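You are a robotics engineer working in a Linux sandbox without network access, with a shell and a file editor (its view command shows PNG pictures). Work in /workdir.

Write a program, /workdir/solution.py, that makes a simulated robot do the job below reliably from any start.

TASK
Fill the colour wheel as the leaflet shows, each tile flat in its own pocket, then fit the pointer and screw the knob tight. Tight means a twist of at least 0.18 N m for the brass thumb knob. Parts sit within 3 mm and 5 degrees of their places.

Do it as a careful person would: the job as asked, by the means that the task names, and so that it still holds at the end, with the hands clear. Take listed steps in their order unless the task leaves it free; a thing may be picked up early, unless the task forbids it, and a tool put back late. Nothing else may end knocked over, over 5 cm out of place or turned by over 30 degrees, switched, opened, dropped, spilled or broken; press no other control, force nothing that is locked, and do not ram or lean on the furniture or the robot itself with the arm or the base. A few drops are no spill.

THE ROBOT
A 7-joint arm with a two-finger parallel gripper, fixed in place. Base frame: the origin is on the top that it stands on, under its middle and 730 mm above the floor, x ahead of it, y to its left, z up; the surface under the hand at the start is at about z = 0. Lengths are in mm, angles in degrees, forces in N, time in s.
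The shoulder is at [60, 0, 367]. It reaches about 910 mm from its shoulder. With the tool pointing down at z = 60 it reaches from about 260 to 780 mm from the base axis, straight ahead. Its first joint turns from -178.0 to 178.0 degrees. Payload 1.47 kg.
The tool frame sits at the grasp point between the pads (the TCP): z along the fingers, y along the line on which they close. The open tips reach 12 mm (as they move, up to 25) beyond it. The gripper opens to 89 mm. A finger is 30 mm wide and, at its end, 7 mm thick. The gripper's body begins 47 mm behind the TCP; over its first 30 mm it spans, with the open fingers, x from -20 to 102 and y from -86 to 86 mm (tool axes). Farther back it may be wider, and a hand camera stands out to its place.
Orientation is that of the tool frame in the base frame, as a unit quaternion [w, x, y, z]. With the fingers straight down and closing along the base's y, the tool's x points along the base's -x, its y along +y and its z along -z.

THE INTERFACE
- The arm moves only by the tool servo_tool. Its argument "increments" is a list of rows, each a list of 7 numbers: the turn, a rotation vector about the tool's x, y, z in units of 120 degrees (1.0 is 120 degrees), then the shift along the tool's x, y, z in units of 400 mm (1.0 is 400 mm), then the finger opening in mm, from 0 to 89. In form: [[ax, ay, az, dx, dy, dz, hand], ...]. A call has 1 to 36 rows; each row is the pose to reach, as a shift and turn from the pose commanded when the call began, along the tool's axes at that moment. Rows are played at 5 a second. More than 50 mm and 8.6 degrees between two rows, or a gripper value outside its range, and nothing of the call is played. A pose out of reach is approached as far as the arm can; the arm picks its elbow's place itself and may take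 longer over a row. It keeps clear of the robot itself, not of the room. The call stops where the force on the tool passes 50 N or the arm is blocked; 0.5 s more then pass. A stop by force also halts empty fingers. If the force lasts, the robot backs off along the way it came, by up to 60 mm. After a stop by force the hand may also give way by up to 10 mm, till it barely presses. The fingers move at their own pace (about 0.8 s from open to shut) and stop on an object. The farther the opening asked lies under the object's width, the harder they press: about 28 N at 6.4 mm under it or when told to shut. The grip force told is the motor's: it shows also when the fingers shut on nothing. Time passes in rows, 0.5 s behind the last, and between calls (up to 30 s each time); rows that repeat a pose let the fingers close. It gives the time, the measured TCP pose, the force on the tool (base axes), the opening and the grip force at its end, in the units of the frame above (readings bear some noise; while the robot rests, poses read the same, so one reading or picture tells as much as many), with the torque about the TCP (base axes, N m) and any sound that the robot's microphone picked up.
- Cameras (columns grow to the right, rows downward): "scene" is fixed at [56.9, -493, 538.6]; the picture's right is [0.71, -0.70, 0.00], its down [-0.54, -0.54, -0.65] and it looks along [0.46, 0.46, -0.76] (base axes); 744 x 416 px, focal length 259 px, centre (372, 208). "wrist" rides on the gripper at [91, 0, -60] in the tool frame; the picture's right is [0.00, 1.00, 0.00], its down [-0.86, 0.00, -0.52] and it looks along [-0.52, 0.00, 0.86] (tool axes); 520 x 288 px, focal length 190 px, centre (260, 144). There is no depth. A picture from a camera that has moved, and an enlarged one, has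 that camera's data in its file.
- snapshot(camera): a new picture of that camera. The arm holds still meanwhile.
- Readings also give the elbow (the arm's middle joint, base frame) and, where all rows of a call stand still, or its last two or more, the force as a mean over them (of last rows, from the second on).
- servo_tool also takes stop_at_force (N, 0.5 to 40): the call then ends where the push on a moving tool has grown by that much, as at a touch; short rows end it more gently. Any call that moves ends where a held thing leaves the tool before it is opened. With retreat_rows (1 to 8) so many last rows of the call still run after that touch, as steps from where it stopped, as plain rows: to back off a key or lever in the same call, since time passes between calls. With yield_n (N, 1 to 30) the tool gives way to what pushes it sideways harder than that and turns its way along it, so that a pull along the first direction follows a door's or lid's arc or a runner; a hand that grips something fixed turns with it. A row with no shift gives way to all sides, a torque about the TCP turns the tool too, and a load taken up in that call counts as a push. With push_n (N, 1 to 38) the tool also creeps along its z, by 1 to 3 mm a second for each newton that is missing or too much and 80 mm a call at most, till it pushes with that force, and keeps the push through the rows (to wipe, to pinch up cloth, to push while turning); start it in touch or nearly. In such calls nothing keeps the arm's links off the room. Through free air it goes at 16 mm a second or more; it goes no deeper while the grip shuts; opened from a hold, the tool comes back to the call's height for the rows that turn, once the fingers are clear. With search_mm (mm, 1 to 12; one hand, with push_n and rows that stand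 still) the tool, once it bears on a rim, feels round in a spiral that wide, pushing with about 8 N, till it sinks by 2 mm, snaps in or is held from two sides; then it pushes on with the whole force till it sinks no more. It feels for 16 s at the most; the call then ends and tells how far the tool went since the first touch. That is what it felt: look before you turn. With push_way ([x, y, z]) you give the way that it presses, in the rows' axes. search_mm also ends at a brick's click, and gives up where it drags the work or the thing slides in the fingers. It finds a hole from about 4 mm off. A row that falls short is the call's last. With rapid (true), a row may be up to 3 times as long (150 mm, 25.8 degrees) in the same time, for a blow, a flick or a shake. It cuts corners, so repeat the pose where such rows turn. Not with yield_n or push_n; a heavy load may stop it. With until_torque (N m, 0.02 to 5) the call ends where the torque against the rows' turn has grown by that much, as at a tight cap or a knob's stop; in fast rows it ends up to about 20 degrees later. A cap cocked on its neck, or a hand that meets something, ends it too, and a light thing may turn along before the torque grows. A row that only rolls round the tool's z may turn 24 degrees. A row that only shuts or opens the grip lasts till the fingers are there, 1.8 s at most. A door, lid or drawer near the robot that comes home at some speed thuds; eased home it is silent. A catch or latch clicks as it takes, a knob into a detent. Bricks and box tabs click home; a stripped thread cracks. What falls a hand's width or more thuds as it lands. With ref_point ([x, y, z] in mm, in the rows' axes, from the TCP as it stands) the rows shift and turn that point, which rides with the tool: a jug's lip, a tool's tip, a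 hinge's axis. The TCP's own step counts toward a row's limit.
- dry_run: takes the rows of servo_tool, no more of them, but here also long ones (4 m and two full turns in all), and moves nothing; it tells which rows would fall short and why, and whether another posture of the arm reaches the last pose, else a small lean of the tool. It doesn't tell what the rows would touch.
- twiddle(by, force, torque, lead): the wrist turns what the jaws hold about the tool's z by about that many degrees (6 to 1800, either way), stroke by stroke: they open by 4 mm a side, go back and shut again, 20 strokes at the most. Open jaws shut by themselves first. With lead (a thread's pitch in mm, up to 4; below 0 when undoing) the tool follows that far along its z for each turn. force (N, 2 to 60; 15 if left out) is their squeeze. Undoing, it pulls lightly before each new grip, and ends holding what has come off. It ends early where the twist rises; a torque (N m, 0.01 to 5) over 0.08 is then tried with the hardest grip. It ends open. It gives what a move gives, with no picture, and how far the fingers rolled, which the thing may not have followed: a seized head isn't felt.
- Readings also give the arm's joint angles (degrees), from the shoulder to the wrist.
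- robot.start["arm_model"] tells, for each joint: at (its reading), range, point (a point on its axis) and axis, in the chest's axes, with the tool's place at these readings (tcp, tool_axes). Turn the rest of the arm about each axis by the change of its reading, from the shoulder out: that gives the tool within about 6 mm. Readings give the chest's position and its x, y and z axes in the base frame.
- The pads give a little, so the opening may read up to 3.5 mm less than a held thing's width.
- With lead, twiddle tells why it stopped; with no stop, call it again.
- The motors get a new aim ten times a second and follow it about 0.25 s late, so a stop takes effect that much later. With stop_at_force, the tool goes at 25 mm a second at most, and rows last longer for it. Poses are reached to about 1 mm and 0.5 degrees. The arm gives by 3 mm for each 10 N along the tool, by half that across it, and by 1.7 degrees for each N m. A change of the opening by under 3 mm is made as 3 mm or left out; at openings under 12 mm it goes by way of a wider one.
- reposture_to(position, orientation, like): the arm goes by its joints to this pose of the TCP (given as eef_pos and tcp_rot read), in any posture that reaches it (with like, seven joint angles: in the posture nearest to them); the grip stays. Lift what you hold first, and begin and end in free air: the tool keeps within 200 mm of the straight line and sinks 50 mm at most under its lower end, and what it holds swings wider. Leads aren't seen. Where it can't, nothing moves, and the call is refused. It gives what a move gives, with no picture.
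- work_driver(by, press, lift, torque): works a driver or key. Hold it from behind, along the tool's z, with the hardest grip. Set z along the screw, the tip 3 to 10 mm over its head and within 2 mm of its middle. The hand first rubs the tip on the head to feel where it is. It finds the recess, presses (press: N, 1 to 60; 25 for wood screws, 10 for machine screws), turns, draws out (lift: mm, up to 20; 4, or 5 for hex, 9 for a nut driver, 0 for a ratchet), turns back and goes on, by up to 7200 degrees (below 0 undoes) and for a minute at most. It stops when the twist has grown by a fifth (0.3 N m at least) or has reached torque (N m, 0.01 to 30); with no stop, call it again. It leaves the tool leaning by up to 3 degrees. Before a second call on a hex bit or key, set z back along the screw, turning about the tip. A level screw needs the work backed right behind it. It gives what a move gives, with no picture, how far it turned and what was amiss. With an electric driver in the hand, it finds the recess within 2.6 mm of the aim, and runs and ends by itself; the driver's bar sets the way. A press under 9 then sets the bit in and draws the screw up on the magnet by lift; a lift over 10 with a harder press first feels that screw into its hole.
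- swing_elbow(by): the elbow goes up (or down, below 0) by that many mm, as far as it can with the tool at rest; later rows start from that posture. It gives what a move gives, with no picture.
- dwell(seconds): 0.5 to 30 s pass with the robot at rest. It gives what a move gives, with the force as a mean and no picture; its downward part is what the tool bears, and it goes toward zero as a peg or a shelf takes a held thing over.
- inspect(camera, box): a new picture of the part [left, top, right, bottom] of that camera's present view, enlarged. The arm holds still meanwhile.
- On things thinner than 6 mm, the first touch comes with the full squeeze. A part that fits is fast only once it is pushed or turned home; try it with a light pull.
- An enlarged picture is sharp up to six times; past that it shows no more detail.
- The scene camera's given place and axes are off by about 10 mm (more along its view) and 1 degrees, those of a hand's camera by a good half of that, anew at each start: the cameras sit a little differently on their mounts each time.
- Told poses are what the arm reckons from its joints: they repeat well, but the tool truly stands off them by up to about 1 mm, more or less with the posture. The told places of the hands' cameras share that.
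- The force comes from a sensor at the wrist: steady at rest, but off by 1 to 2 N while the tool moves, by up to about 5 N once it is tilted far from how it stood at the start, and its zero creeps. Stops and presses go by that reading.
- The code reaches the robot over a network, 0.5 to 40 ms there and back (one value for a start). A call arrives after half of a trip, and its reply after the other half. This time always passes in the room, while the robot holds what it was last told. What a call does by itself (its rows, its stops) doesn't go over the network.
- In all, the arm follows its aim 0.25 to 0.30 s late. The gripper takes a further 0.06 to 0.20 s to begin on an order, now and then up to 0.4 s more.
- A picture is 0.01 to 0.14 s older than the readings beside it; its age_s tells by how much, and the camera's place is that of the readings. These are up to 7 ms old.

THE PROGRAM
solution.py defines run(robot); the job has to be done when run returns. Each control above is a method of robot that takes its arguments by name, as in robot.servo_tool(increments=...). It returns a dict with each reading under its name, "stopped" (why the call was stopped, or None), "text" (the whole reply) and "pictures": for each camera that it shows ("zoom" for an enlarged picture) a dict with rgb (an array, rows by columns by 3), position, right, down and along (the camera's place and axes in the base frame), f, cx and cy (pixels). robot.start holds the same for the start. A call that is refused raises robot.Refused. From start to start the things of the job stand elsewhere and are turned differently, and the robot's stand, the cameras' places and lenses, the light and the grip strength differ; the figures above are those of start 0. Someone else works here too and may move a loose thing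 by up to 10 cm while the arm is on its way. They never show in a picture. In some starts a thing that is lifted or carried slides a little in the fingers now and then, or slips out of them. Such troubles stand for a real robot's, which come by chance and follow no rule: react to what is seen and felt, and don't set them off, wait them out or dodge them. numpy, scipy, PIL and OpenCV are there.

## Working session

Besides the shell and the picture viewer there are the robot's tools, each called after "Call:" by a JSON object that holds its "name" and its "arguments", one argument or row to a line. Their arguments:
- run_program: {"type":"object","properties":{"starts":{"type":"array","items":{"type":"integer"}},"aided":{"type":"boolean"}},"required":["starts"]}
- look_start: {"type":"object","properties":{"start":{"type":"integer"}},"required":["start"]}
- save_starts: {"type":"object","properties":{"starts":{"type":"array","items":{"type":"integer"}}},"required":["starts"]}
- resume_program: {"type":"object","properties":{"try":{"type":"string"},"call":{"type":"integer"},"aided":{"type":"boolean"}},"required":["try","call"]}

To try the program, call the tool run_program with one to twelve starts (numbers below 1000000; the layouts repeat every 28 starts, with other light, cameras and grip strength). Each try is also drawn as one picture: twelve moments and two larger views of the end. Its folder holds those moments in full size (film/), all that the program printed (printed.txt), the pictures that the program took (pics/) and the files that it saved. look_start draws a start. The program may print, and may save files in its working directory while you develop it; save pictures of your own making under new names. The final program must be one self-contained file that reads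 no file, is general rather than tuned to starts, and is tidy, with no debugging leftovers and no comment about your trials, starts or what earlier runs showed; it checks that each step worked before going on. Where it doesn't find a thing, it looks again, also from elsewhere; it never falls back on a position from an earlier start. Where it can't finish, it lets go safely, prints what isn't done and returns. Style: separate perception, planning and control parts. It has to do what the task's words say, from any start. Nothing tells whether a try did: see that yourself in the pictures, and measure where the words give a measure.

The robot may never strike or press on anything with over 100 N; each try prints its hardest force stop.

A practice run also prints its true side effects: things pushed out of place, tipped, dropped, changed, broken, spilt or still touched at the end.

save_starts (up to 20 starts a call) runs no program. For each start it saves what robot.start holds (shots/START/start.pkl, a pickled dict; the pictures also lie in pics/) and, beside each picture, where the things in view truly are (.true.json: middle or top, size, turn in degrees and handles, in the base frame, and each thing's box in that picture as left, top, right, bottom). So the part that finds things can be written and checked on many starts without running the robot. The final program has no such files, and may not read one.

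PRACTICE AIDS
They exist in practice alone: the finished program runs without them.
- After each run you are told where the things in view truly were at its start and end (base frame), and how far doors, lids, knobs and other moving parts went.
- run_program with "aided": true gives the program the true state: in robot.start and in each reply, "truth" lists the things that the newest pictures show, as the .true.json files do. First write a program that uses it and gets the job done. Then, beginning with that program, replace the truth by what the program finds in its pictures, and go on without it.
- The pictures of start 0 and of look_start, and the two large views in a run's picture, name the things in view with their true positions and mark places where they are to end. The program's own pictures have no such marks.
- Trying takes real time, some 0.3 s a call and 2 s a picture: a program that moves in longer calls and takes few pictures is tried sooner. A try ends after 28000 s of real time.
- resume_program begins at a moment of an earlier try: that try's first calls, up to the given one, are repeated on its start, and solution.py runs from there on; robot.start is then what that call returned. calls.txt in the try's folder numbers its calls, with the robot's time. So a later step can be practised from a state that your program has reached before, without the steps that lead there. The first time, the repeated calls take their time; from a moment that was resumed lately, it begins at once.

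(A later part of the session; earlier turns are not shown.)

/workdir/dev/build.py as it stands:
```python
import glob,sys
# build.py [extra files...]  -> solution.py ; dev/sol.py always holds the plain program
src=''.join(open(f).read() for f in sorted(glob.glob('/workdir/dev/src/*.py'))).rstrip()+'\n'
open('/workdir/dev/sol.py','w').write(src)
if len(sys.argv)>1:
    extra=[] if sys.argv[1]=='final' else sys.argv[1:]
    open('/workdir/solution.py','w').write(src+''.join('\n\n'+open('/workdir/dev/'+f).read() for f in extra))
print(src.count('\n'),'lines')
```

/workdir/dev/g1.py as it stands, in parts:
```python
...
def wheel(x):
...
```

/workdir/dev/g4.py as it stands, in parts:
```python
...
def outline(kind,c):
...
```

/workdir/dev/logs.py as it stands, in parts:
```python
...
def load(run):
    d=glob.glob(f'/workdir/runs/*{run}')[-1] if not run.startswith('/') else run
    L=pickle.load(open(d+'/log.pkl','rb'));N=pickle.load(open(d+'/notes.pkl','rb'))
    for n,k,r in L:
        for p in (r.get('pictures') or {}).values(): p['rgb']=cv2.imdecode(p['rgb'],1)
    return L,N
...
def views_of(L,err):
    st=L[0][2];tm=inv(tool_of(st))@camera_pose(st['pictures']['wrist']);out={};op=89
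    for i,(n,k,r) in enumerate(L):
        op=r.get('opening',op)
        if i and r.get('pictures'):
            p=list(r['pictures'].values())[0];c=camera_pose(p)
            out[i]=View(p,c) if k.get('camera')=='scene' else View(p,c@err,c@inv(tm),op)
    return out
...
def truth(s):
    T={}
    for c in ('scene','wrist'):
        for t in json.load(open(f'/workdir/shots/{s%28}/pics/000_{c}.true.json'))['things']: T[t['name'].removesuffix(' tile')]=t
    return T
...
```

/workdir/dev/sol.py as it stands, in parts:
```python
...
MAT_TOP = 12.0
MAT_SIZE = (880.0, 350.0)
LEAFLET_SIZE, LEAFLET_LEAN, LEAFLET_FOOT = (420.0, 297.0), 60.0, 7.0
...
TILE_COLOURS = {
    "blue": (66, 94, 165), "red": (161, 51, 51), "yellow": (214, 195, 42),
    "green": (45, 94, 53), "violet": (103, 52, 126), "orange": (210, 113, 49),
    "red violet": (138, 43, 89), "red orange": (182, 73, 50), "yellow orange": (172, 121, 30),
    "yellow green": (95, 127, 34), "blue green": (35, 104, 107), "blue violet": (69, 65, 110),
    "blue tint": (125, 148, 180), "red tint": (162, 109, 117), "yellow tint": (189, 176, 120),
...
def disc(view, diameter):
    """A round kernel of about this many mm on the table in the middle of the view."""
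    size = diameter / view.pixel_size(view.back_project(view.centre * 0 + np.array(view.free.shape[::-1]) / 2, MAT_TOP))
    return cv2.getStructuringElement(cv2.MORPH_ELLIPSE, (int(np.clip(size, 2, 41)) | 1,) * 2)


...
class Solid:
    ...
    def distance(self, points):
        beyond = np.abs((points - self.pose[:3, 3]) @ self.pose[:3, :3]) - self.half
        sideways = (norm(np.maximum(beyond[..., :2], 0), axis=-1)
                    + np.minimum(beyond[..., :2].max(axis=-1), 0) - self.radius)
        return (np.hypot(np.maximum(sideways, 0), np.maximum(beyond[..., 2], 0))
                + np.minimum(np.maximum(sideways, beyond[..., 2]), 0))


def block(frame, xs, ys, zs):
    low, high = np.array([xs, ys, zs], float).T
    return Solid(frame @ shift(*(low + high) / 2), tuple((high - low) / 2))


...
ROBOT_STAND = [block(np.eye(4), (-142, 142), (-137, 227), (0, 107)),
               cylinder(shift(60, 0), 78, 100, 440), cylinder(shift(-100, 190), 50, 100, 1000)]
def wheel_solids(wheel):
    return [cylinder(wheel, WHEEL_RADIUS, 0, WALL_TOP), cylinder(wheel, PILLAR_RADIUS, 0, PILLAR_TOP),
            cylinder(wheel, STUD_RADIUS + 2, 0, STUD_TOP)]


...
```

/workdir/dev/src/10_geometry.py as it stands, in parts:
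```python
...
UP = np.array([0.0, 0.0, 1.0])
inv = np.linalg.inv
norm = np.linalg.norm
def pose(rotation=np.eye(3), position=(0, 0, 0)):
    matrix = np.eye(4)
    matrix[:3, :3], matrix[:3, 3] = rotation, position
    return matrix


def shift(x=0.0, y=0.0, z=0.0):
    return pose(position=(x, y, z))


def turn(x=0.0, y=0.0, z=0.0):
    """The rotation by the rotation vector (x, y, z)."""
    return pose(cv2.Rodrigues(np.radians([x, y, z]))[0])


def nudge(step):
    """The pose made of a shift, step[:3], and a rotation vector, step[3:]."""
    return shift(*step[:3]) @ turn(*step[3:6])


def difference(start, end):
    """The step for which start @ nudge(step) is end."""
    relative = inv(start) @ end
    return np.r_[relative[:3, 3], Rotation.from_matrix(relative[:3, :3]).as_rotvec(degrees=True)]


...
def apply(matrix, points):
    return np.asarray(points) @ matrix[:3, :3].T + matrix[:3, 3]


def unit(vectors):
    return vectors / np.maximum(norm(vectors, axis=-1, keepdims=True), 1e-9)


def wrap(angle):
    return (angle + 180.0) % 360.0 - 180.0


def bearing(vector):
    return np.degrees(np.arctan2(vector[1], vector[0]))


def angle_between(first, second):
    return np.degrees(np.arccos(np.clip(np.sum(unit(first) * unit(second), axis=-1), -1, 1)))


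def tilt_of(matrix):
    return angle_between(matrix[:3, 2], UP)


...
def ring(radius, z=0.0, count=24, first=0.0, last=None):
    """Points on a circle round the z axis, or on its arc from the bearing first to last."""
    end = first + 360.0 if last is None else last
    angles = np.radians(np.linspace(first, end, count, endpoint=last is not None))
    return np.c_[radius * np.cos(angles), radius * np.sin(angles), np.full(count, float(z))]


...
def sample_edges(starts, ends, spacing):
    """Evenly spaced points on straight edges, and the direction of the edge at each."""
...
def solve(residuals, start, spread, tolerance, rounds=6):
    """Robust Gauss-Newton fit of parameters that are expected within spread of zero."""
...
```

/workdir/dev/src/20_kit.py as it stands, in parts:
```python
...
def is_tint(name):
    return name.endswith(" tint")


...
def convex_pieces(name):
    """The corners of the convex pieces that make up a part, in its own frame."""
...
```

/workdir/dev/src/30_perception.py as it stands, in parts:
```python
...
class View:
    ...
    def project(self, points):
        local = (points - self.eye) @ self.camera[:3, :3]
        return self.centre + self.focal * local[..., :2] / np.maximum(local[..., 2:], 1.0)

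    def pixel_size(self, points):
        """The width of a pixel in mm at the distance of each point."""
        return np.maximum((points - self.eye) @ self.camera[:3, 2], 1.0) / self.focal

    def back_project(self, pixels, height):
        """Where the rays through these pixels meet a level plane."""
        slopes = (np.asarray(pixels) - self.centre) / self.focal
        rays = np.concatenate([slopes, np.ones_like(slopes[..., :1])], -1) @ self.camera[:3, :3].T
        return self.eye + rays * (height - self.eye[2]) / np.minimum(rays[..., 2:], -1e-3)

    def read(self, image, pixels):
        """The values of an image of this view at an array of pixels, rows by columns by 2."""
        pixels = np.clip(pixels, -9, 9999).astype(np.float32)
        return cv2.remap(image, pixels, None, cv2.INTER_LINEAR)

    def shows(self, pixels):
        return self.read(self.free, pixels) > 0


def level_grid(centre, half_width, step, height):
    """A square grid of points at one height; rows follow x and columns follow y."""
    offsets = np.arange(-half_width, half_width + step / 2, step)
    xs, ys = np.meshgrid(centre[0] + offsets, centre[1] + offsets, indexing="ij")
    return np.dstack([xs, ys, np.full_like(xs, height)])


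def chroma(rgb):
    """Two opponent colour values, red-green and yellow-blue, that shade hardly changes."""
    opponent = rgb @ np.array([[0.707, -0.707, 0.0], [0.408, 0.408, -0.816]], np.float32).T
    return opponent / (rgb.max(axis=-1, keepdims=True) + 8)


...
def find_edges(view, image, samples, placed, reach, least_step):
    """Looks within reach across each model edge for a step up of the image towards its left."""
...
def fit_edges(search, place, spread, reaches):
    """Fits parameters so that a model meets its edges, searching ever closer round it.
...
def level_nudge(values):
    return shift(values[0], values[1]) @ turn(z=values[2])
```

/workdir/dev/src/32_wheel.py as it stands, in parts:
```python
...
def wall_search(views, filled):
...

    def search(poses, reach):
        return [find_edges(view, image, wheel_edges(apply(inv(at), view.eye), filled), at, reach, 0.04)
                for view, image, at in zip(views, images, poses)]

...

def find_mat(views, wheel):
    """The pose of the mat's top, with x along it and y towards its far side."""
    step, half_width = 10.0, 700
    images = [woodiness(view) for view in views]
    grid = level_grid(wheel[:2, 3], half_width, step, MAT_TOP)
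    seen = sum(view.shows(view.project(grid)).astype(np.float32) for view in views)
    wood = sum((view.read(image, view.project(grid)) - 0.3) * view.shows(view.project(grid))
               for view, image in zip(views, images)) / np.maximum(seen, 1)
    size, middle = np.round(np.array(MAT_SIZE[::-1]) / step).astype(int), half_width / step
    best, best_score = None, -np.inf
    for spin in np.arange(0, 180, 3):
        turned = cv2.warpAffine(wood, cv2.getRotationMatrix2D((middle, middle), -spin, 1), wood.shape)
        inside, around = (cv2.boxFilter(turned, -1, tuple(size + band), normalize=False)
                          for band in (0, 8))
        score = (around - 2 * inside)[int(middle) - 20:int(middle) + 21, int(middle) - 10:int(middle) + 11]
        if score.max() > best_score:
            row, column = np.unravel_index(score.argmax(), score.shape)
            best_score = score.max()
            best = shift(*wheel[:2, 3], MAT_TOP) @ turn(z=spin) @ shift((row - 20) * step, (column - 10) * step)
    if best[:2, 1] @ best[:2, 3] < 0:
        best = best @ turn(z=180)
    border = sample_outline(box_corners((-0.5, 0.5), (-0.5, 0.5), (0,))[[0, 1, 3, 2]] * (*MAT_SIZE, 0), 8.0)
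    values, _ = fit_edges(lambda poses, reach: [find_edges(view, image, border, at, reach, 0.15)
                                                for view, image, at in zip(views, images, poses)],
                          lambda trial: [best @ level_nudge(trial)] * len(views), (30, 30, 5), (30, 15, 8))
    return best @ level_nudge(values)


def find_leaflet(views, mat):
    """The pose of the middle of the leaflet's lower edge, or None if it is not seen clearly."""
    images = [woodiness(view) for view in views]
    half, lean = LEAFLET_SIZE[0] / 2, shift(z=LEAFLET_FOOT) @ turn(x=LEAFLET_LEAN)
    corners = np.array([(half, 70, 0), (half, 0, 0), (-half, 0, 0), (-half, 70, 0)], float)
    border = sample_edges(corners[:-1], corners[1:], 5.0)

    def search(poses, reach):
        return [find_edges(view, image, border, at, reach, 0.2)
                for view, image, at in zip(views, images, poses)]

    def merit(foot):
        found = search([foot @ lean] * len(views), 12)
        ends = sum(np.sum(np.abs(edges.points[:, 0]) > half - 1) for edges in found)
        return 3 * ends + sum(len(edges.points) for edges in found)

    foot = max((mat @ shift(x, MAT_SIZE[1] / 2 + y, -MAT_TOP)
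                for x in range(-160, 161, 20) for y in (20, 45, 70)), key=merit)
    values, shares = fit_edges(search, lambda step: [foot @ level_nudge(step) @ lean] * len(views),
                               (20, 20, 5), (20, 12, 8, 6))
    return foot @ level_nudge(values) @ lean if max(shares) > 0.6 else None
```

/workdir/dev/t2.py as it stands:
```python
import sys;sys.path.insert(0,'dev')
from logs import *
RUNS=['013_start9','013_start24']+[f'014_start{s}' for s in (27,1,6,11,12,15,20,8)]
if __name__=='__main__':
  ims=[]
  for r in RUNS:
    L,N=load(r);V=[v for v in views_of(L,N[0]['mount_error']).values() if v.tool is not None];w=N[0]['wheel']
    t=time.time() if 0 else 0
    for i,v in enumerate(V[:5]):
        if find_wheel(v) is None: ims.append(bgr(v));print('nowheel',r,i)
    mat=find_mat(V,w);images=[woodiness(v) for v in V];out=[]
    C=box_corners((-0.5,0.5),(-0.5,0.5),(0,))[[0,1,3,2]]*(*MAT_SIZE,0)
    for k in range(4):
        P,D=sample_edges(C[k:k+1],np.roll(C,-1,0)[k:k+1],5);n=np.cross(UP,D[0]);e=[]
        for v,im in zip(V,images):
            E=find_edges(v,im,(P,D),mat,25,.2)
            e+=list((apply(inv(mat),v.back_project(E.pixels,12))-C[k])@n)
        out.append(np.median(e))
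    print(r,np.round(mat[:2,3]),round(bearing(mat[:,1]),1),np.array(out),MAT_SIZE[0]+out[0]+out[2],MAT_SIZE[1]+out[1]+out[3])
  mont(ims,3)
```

View /workdir/dev/a.png

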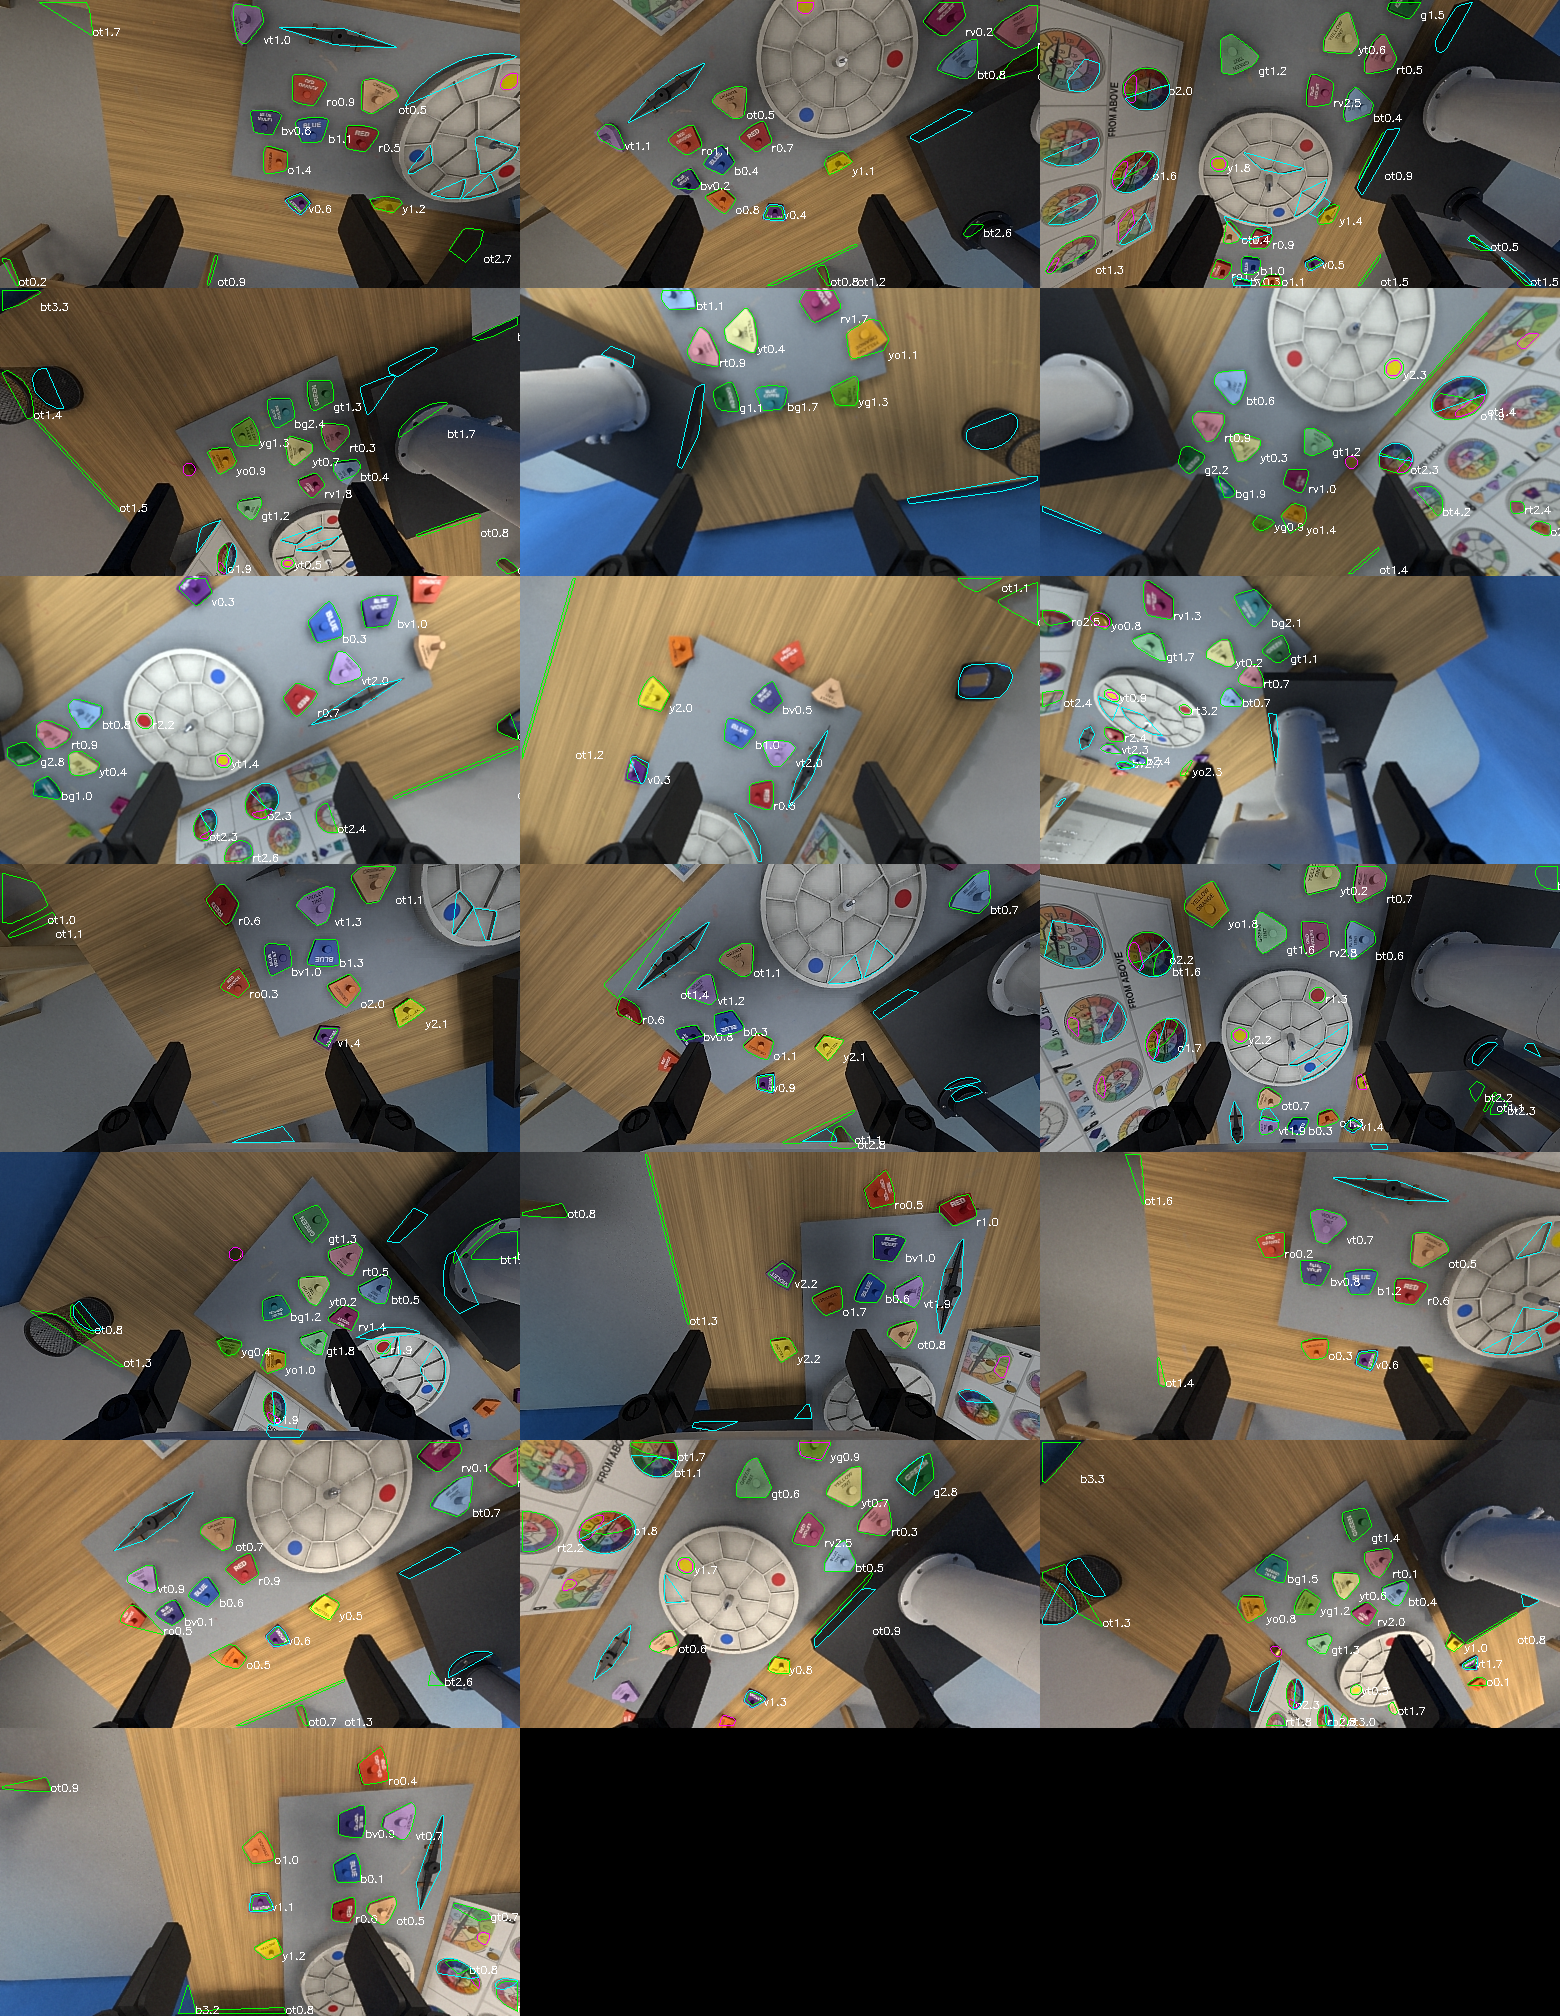

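```bash
cd /workdir/dev/src && python - <<'E'
p='30_perception.py';s=open(p).read()
s=s.replace('''    def back_project(''','''    def disc(self, diameter, least=3):
        """A round kernel about this many mm wide on the table in the middle of the picture."""
        middle = self.back_project(np.array(self.free.shape[::-1]) / 2, MAT_TOP)
        size = int(np.clip(diameter / self.pixel_size(middle), least, 61)) | 1
        return cv2.getStructuringElement(cv2.MORPH_ELLIPSE, (size, size))

    def back_project(''')
open(p,'w').write(s)
p='32_wheel.py';s=open(p).read()
a=s.index('    def search(poses, reach):\n        return [find_edges(view, image, border, at, reach, 0.2)')
s=s[:a]+'''    foot = mat @ shift(0, MAT_SIZE[1] / 2 + 25, -MAT_TOP)
    strip = apply(foot @ lean, level_grid((0, 510), 500, 5.0, 0)[:, :8])
    wood = wood_map(views, images, strip).mean(axis=1)
    window = np.r_[np.ones(8), -np.ones(int(LEAFLET_SIZE[0] / 5) + 1), np.ones(8)]
    foot = foot @ shift(5.0 * np.convolve(wood, window, "same").argmax() - 500)
    values, shares = fit_edges(border_search(views, images, border),
                               lambda step: [foot @ level_nudge(step) @ lean] * len(views),
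                               (20, 20, 5), (30, 20, 12, 8, 6))
    return foot @ level_nudge(values) @ lean if max(shares) > 0.6 else None


'''
s=s.replace("70, 0)], float)\n    border = sample_edges(corners[:-1], corners[1:], 5.0)\n\n","70, 0)], float)\n    border = sample_edges(corners[:-1], corners[1:], 5.0)\n")
s=s.replace('''def find_mat(''','''def wood_map(views, images, points):
    """For each point: above zero where the views show the table there, below where they do not."""
    shown = [view.shows(view.project(points)) for view in views]
    total = sum((view.read(image, view.project(points)) - 0.4) * seen
                for view, image, seen in zip(views, images, shown))
    return total / np.maximum(np.sum(shown, axis=0, dtype=np.float32), 1)


def border_search(views, images, border):
    return lambda poses, reach: [find_edges(view, image, border, at, reach, 0.15)
                                 for view, image, at in zip(views, images, poses)]


def find_mat(''')
a=s.index('    grid = level_grid(wheel[:2, 3], half_width');b=s.index('    size, middle =')
s=s[:a]+'    wood = wood_map(views, images, level_grid(wheel[:2, 3], half_width, step, MAT_TOP))\n'+s[b:]
s=s.replace('''fit_edges(lambda poses, reach: [find_edges(view, image, border, at, reach, 0.15)
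                                                for view, image, at in zip(views, images, poses)],''','fit_edges(border_search(views, images, border),')
open(p,'w').write(s)
E
cat > 34_parts.py <<'E'
# ======================================================================================
# Perception: the loose parts
# ======================================================================================

COMPASS = ring(1.0, count=32)[:, :2]


class Palette:
    """Tells colours apart in the light at hand, by taking the mat for grey."""

    def __init__(self, views, mat):
        self.mat = mat
        spots = level_grid((0, 0), 420, 12, 0).reshape(-1, 3)
        spots = apply(mat, spots[np.abs(spots[:, 1]) < MAT_SIZE[1] / 2 - 15])[None]
        seen = np.vstack([view.read(view.rgb, view.project(spots))[view.shows(view.project(spots))]
                          for view in views]) + 1
        darker = seen[seen.min(axis=1) < np.percentile(seen.min(axis=1), 55)]
        self.gains = 1 / np.median(darker / darker.mean(axis=1, keepdims=True), axis=0)

    def colours(self, view, blur=0.8):
        return chroma(cv2.GaussianBlur(view.rgb, (0, 0), blur) * self.gains)

    def wood(self, view, colours):
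        """The colour that the table has in this view."""
        usual = np.array([0.11, 0.29], np.float32)
        pixels = np.dstack(np.meshgrid(*(np.arange(0, size, 4) for size in colours.shape[1::-1])))
        beyond = (np.abs(apply(inv(self.mat), view.back_project(pixels, 0))[..., :2])
                  - np.array(MAT_SIZE) / 2).max(axis=2)
        picked = colours[::4, ::4][(beyond > 10) & (beyond < 200)]
        picked = picked[norm(picked - usual, axis=1) < 0.09]
        return np.median(picked, axis=0) if len(picked) > 200 else None


def off_paint(name, colours):
    """How far colours lie off a tile's hue, and how strong they are beside its paint."""
    paint = chroma(np.array(TILE_COLOURS[name], np.float32))
    return colours @ unit(paint[::-1] * (-1, 1)), colours @ paint / (paint @ paint)


def colour_misfit(name, colour):
    """How unlike a tile's paint a colour is; gloss may make it paler, but keeps its hue."""
    sideways, strength = off_paint(name, colour)
    return float(np.hypot(sideways / 0.02, np.log(max(strength, 0.01)) / 0.25))


def brassiness(colours, wood):
    """Positive where the colour is a deeper or greener yellow than the table's."""
    deeper = (colours - (0.0, 0.17) if wood is None else colours - wood) @ unit(np.array([-0.35, 1.0]))
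    return np.minimum(deeper - 0.055, colours[..., 1] - 0.8 * np.abs(colours[..., 0]))


def darkness(view):
    return -np.log(view.rgb.max(axis=2) + 12)


def mask_of(name, view, colours, wood):
    """Where a view has the look of this part, and the areas in square mm that it may cover."""
    if name == "pointer":
        dark = cv2.morphologyEx(cv2.GaussianBlur(darkness(view), (0, 0), 0.7), cv2.MORPH_TOPHAT,
                                np.ones_like(view.disc(36)))
        return ((dark > 0.3) & (colours @ (0.6, 0.8) < 0.13)).astype(np.uint8), (1200, 7000)
    if name == "knob":
        mask = cv2.morphologyEx((brassiness(colours, wood) > 0).astype(np.uint8), cv2.MORPH_CLOSE, view.disc(3))
        return cv2.morphologyEx(mask, cv2.MORPH_OPEN, view.disc(5)), (350, 1600)
    sideways, strength = off_paint(name, colours)
    mask = (np.abs(sideways) < (0.04 if is_tint(name) else 0.06)) & (strength > 0.5) & (strength < 2)
    if wood is not None:
        mask &= norm(colours - wood, axis=2) > 0.04
    mask = cv2.morphologyEx(mask.astype(np.uint8), cv2.MORPH_CLOSE, np.ones((3, 3)))
    return cv2.morphologyEx(mask, cv2.MORPH_OPEN, view.disc(3, least=5)), (1200, 6000)


@dataclass
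class Blob:
    """A patch of a view that may be a part."""
    view: View
    outline: np.ndarray
    colour: np.ndarray
    place: np.ndarray

    def extents(self):
        """How far the patch reaches in each direction, and where nothing hides its end."""
        reach = self.outline @ COMPASS.T
        ends = self.outline[reach.argmax(axis=0)]
        return reach.max(axis=0), self.view.shows(ends[:, None] + 2.5 * COMPASS[::4]).all(axis=1)


def find_blobs(names, view, palette):
    """Yields the name and the patch for all that looks like one of these parts and shows well."""
    colours = palette.colours(view)
    wood = palette.wood(view, colours)
    for name in names:
        mask, (least, most) = mask_of(name, view, colours, wood)
        for contour in cv2.findContours(mask & view.free, cv2.RETR_EXTERNAL, cv2.CHAIN_APPROX_NONE)[0]:
            hull = cv2.convexHull(contour)[:, 0].astype(float)
            ground = view.back_project(hull, MAT_TOP + 6)
            if least < cv2.contourArea(ground[:, :2].astype(np.float32)) < most:
                inside = cv2.drawContours(np.zeros_like(mask), [contour], 0, 1, -1) & mask
                blob = Blob(view, hull, np.median(colours[inside > 0], axis=0),
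                            (ground.min(axis=0) + ground.max(axis=0)) / 2)
                if blob.extents()[1].mean() > 0.6:
                    yield name, blob


def lying_turns(tilts, spins):
    """Orientations with each of the tilts in all directions, and each of the spins."""
    axes = [axis for tilt in tilts for axis in ring(tilt, count=12 if tilt % 180 else 1)]
    return np.array([turn(*axis) @ turn(z=spin) for axis in axes for spin in spins])


TILE_TURNS = lying_turns((0, 20), range(0, 360, 10))
POINTER_TURNS = lying_turns((0,), range(0, 180, 6))
KNOB_TURNS = lying_turns((0, 20, 40, 60, 90, 180), (0,))


def fit_outline(name, blobs):
    """The pose at which a part best fills the outlines of its patches, and the misfit in mm."""
    turns, tilt_spread = {"pointer": (POINTER_TURNS, 3), "knob": (KNOB_TURNS, 90)}.get(name, (TILE_TURNS, 15))
    corners = np.vstack(convex_pieces(name))
    middle = (corners.min(axis=0) + corners.max(axis=0)) / 2
    anchor = np.mean([blob.place for blob in blobs], axis=0)
    extents = [blob.extents() for blob in blobs]

    def misses(points):
        return [((blob.view.project(points) @ COMPASS[clear].T).max(axis=-2) - reach[clear])
                * blob.view.pixel_size(blob.place) for blob, (reach, clear) in zip(blobs, extents)]

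    def cost(errors, axis):
        return np.log1p(errors ** 2).mean(axis=-1) + 0.03 * (angle_between(axis, UP) / tilt_spread) ** 2

    def refine(orientation):
        def placed(values):
            return shift(*anchor) @ nudge(values) @ orientation @ shift(*-middle)

        def residuals(values):
            return np.concatenate(misses(apply(placed(values), corners)))

        values = solve(residuals, np.zeros(6), (30, 30, 6 * len(blobs) ** 2, tilt_spread, tilt_spread, 20), 1.5)
        return placed(values), float(np.sqrt(np.expm1(cost(residuals(values), placed(values)[:3, 2]))))

    rough = misses((corners - middle) @ turns[:, :3, :3].transpose(0, 2, 1) + anchor)
    centred = [errors - errors @ COMPASS[clear] @ np.linalg.pinv(COMPASS[clear])
               for errors, (_, clear) in zip(rough, extents)]
    likeliest = np.argsort(cost(np.hstack(centred), turns[:, :3, 2]))[:3 * len(blobs)]
    return min((refine(turns[index]) for index in likeliest), key=lambda result: result[1])


@dataclass
class Sighting:
    """A part as one view shows it; the lower the doubt, the better shape and colour match."""
    name: str
    blob: Blob
    pose: np.ndarray
    doubt: float


def sight_parts(names, view, palette, where):
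    """The sightings of these parts in a view, at places that the function where accepts."""
    sightings = []
    for name, blob in find_blobs(names, view, palette):
        colour_doubt = colour_misfit(name, blob.colour) if name in TILE_COLOURS else 0.0
        if colour_doubt < 4.5 and where(blob):
            placed, misfit = fit_outline(name, [blob])
            allowed = (1.5 if name == "pointer" else 0.6) + 0.25 * view.pixel_size(blob.place)
            hidden = 1 - blob.extents()[1].mean()
            doubt = 0.6 * colour_doubt + misfit / allowed + 3 * hidden
            if misfit < 2.5 * allowed and -15 < placed[2, 3] < 70:
                sightings.append(Sighting(name, blob, placed, doubt))
    return sightings


def assign_parts(names, sightings):
    """Shares the sighted things out among the parts, one each; gives each part's best sighting."""
    things = []
    for sighting in sorted(sightings, key=lambda sighting: sighting.doubt):
        if sighting.name in names:
            same = [thing for thing in things if norm(thing[0].blob.place - sighting.blob.place) < 24]
            if same:
                same[0].append(sighting)
            else:
                things.append([sighting])
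    unseen = 5.0
    doubts = [[min((s.doubt for s in thing if s.name == name), default=unseen) for thing in things]
              for name in names]
    doubts = np.minimum(np.reshape(doubts, (len(names), len(things))), unseen)
    return {names[row]: next(s for s in things[column] if s.name == names[row])
            for row, column in zip(*linear_sum_assignment(doubts)) if doubts[row, column] < unseen}


E
cd /workdir; python dev/build.py; cat > dev/t6.py <<'E'
import sys,time;sys.path.insert(0,'dev')
from logs import *
from t2 import RUNS
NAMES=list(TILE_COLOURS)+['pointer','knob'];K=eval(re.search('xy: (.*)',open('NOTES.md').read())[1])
for r in RUNS:
    s0=int(r.split('start')[1]);L,N=load(r);V=[v for v in views_of(L,N[0]['mount_error']).values() if v.tool is not None];w=N[0]['wheel'];mat=find_mat(V[:5],w);T=truth(s0)
    lf=find_leaflet(V[:5],mat);pal=Palette(V[:5],mat);t=time.time()
    big=ROBOT_STAND+wheel_solids(w)+[block(lf,(-215,215),(-10,300),(-100,5))]
    def where(b):
        P=b.place+(b.view.eye-b.place)*np.linspace(0,.8,40)[:,None];q=apply(inv(mat),b.place)
        return abs(q[0])<640 and -400<q[1]<300 and angle_between(b.view.eye-b.place,UP)<50 and min(s.distance(P).min() for s in big)>0
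    S=[s for v in V[5:] for s in sight_parts(NAMES,v,pal,where)];A=assign_parts(NAMES,S)
    print(r,np.round(difference(mat,lf@turn(x=-60))[[0,1,5]]),len(S),'missing',[n for n in NAMES if n not in A],round(time.time()-t,1),'maxdoubt',sorted([(round(float(a.doubt),1),n) for n,a in A.items()])[-3:])
    for n,a in A.items():
        if n in T:
            c=apply(a.pose,((3 if is_tint(n) else 6.5),0,12.5));e=c-T[n]['centre'];y=wrap(bearing(a.pose[:,0])-90-T[n]['yaw'])
            if norm(e[:2])>6 or abs(y)>12 or abs(tilt_of(a.pose)-T[n]['tilt'])>14: print('   ',n,np.round(e),round(y),round(tilt_of(a.pose)),T[n]['tilt'],round(a.doubt,1))
        elif n in('knob','pointer'): print('     ',n,np.round(a.pose[:3,3]-([*K[s0],0] if n=='knob' else mat[:3,3])),round(tilt_of(a.pose)),round(a.doubt,1),end='')
    print()
E
python dev/t6.py
```

```text
1056 lines
013_start9 [ 22. 196.  -1.] 34 missing [] 1.1 maxdoubt [(1.6, 'knob'), (1.9, 'violet'), (3.9, 'orange')]
    red [-4. -5. -9.] 1 7 0 0.7
    green [ -6.   7. -17.] -2 12 0 1.2
    violet [ -5.   2. -15.] 2 20 0 1.9
    orange [-709. -578.    6.] -82 31 0 3.9
    red violet [-3. -4. -4.] 164 35 19 1.1
    yellow orange [  8.  -2. -11.] 1 19 0 1.4
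    yellow green [ -6. -12. -13.] -3 14 0 1.1
    blue violet [  4.  -3. -11.] 1 25 0 1.0
      pointer [294. 116.   5.] 2 0.2      knob [5. 1. 9.] 88 1.6
013_start24 [-20. 204.  -0.] 46 missing [] 1.1 maxdoubt [(2.0, 'blue green'), (2.1, 'green'), (2.3, 'yellow')]
    blue [-2.  8. -8.] -1 10 0 0.8
    red [ -3.  -8. -12.] -1 8 0 0.8
    yellow [ 5.  4. -5.] 27 36 26 2.3
    green [-9. -0. -8.] -98 37 0 2.1
    violet [6. 3. 2.] 89 41 0 1.9
    orange [ -4.  12. -13.] 2 8 0 1.2
    red violet [-2. -7. -6.] 1 8 0 1.5
    yellow orange [  5.   8. -14.] -3 16 0 1.3
    yellow green [  3.   6. -11.] -1 17 0 1.4
    blue green [  1.   8. -16.] 0 24 0 2.0
    blue violet [ -6.  -1. -16.] 0 19 0 1.0
      pointer [126. 288.   5.] 2 0.2      knob [ 8. 13.  7.] 72 1.2
014_start27 [ -1. 196.   0.] 49 missing [] 1.4 maxdoubt [(2.0, 'green'), (2.2, 'violet'), (2.5, 'yellow')]
    blue [  3.   6. -13.] -4 14 0 0.8
    red [ -4.  -7. -10.] 0 10 0 0.9
    yellow [-5.  5. -4.] 4 22 0 2.5
    green [-3. 10. -7.] 92 45 0 2.0
    violet [-5. -6. -6.] 141 33 18 2.2
    red violet [ -2. -11. -12.] 2 16 0 0.9
    red orange [ 4.  2. -2.] 2 26 0 1.1
    yellow orange [ 6. -1. -7.] -2 22 0 1.5
    yellow green [ 2. -5. -6.] 14 33 16 1.3
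    blue green [ -7.   5. -16.] 3 21 0 1.6
    blue violet [ -6.  -1. -13.] 0 28 0 1.0
    yellow tint [ 5.  5. -5.] -1 6 0 0.6
    orange tint [ 6.  3. -8.] -2 23 22 1.2
      pointer [301. 117.  -4.] 2 0.3      knob [15. -5. 11.] 98 1.2
014_start1 [  0. 199.   1.] 38 missing ['orange'] 1.1 maxdoubt [(1.5, 'yellow'), (1.8, 'blue green'), (2.3, 'blue violet')]
    red [ -2.   6. -10.] -1 22 0 0.9
    yellow [ -7.  -3. -12.] 2 17 0 1.5
    green [ -9.   1. -18.] 2 15 0 1.2
    violet [ 0. -6. -3.] 113 22 18 1.5
    red violet [  3. -13. -12.] 4 12 0 0.8
    yellow orange [ -1.  -9. -13.] 0 14 0 1.3
    yellow green [ -1.  -7. -11.] -167 35 16 1.2
    blue green [ 5. -3. -9.] 5 27 0 1.8
    blue violet [ 6. -1. -2.] 11 39 0 2.3
      pointer [127. 287.   0.] 0 0.3      knob [ 16. -13.  10.] 90 1.0
014_start6 [  1. 198.   0.] 59 missing [] 1.6 maxdoubt [(2.1, 'blue violet'), (2.1, 'green'), (2.9, 'blue green')]
    blue [ -4.   8. -10.] 1 11 0 0.7
    red [ -3.  14. -11.] 1 11 0 0.8
    yellow [4. 2. 1.] -94 25 14 1.7
    green [-13.   2.  -8.] 92 57 0 2.1
    violet [  7. -13.  -8.] -10 34 24 1.8
    red violet [-3. -8. -7.] 3 10 0 1.5
    red orange [-4.  3. -5.] 0 22 0 1.1
    yellow orange [  6.  11. -13.] 7 15 0 1.1
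    yellow green [  2.   6. -14.] 0 19 0 1.5
    blue green [ -9.   0. -13.] -92 50 0 2.9
    blue violet [ 13.  -2. -13.] 7 17 20 2.1
    orange tint [ 1.  8. -7.] -2 5 0 0.7
      pointer [126. 288.   3.] 1 0.2      knob [-11.  -0.   8.] 79 1.1
014_start11 [ 26. 200.  -0.] 49 missing ['violet'] 1.3 maxdoubt [(2.2, 'red violet'), (2.4, 'green'), (2.4, 'yellow')]
    blue [ -2.   8. -14.] -6 17 0 1.1
    red [  7.   1. -14.] 6 27 26 1.1
    yellow [-0. -5. -2.] -10 26 0 2.4
    green [-12.   4. -10.] -107 52 0 2.4
    orange [ -4.   7. -13.] -1 4 0 1.2
    red violet [ -3.   4. -14.] 1 25 0 2.2
    red orange [-1.  5. -3.] 2 24 0 0.9
    yellow orange [  9.   6. -10.] -1 8 0 1.2
    yellow green [ 0.  0. -1.] 96 32 17 1.3
    blue green [  6.   6. -14.] 0 19 0 1.2
    blue violet [  8.  -2. -11.] 1 8 0 1.2
    orange tint [ 4.  8. -7.] 0 4 0 1.0
      pointer [128. 291.   2.] 1 0.3      knob [ 11. -22.  12.] 103 1.4
014_start12 [  0. 198.  -0.] 53 missing ['violet'] 2.0 maxdoubt [(1.6, 'blue green'), (1.7, 'red violet'), (1.9, 'green')]
    red [ -1. -11. -14.] 0 8 0 0.8
    yellow [-3. -3. -0.] -2 18 0 1.1
    green [-12.  -1. -11.] -95 42 0 1.9
    orange [ 9. -2.  9.] 1 5 0 0.7
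    red violet [ -2. -10.  -6.] 4 13 0 1.7
    red orange [-1.  1. -3.] 1 21 0 0.9
    yellow orange [ 5.  6. -8.] -4 17 0 1.2
    yellow green [  4.   9. -13.] 6 16 0 1.4
    blue green [  6.   5. -14.] 5 24 0 1.6
    blue violet [ -6.  -3. -18.] 1 16 0 1.3
    orange tint [ 2. -6. -4.] 0 3 0 0.9
      pointer [128. 288.   3.] 1 0.1      knob [ 8. -9.  6.] 54 1.2
014_start15 [-11. 197.  -2.] 46 missing [] 1.3 maxdoubt [(1.8, 'yellow'), (2.1, 'violet'), (3.4, 'violet tint')]
    red [ 3.  3. -9.] 1 20 0 1.0
    yellow [-12.  -5. -14.] 1 7 0 1.8
    violet [-2. -1. -6.] -66 45 15 2.1
    red violet [-10.  -8. -16.] 4 17 0 0.9
    yellow orange [  6.  -3. -14.] 0 12 0 1.4
    blue green [-3. -4. -7.] 14 34 16 1.2
    blue violet [ -4.  -4. -14.] 0 19 0 1.3
    red tint [-9. -3.  2.] -124 21 0 1.7
    violet tint [ 1. -7. -2.] -135 48 0 3.4
      pointer [297. 117.   2.] 1 0.2      knob [13. 20.  9.] 86 1.4
014_start20 [ -0. 196.   0.] 54 missing ['violet'] 1.4 maxdoubt [(1.9, 'knob'), (2.0, 'green'), (2.2, 'violet tint')]
    red [ -2. -12. -10.] -3 14 0 0.8
    yellow [ -5.   8. -14.] 0 4 0 1.6
    green [  5.   1. -16.] 2 30 0 2.0
    orange [ -4.  10. -12.] -3 3 0 1.2
    red violet [  1. -11. -12.] -1 13 0 1.1
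    red orange [  3.  -7. -12.] -1 11 0 1.3
    yellow orange [ 7. -3. -3.] -3 19 21 1.5
    yellow green [  1. -17. -16.] 4 10 0 1.2
    blue green [  8.  -6. -16.] 2 22 0 1.5
    blue violet [-3. -4. 10.] 102 52 13 1.6
    orange tint [-0. -8. -5.] -2 5 0 1.0
      pointer [128. 284.  -5.] 7 0.4      knob [ 7. -3.  9.] 89 1.9
014_start8 [-53. 193.  -0.] 38 missing [] 1.1 maxdoubt [(2.0, 'red violet'), (2.6, 'blue green'), (2.6, 'green')]
    blue [ 3.  8. -9.] -1 10 0 0.7
    red [ -7.  -3. -11.] 0 10 0 0.9
    yellow [ -6.   9. -14.] -3 11 0 1.5
    green [ -5.  13. -11.] -112 49 0 2.6
    violet [ 5.  4. -7.] -121 32 23 1.6
    red violet [  7.  10. -11.] -3 12 0 2.0
    red orange [ 3.  6. -9.] -1 18 0 1.3
    yellow orange [  6.   8. -17.] -4 25 0 1.9
    yellow green [  9.   0. -17.] -4 19 0 1.6
    blue green [ -1.   9. -13.] 1 41 29 2.6
    blue violet [ -4.   5. -13.] 0 17 0 0.8
      pointer [298. 117.  -2.] 3 0.4      knob [13. -8. 10.] 87 1.7
```

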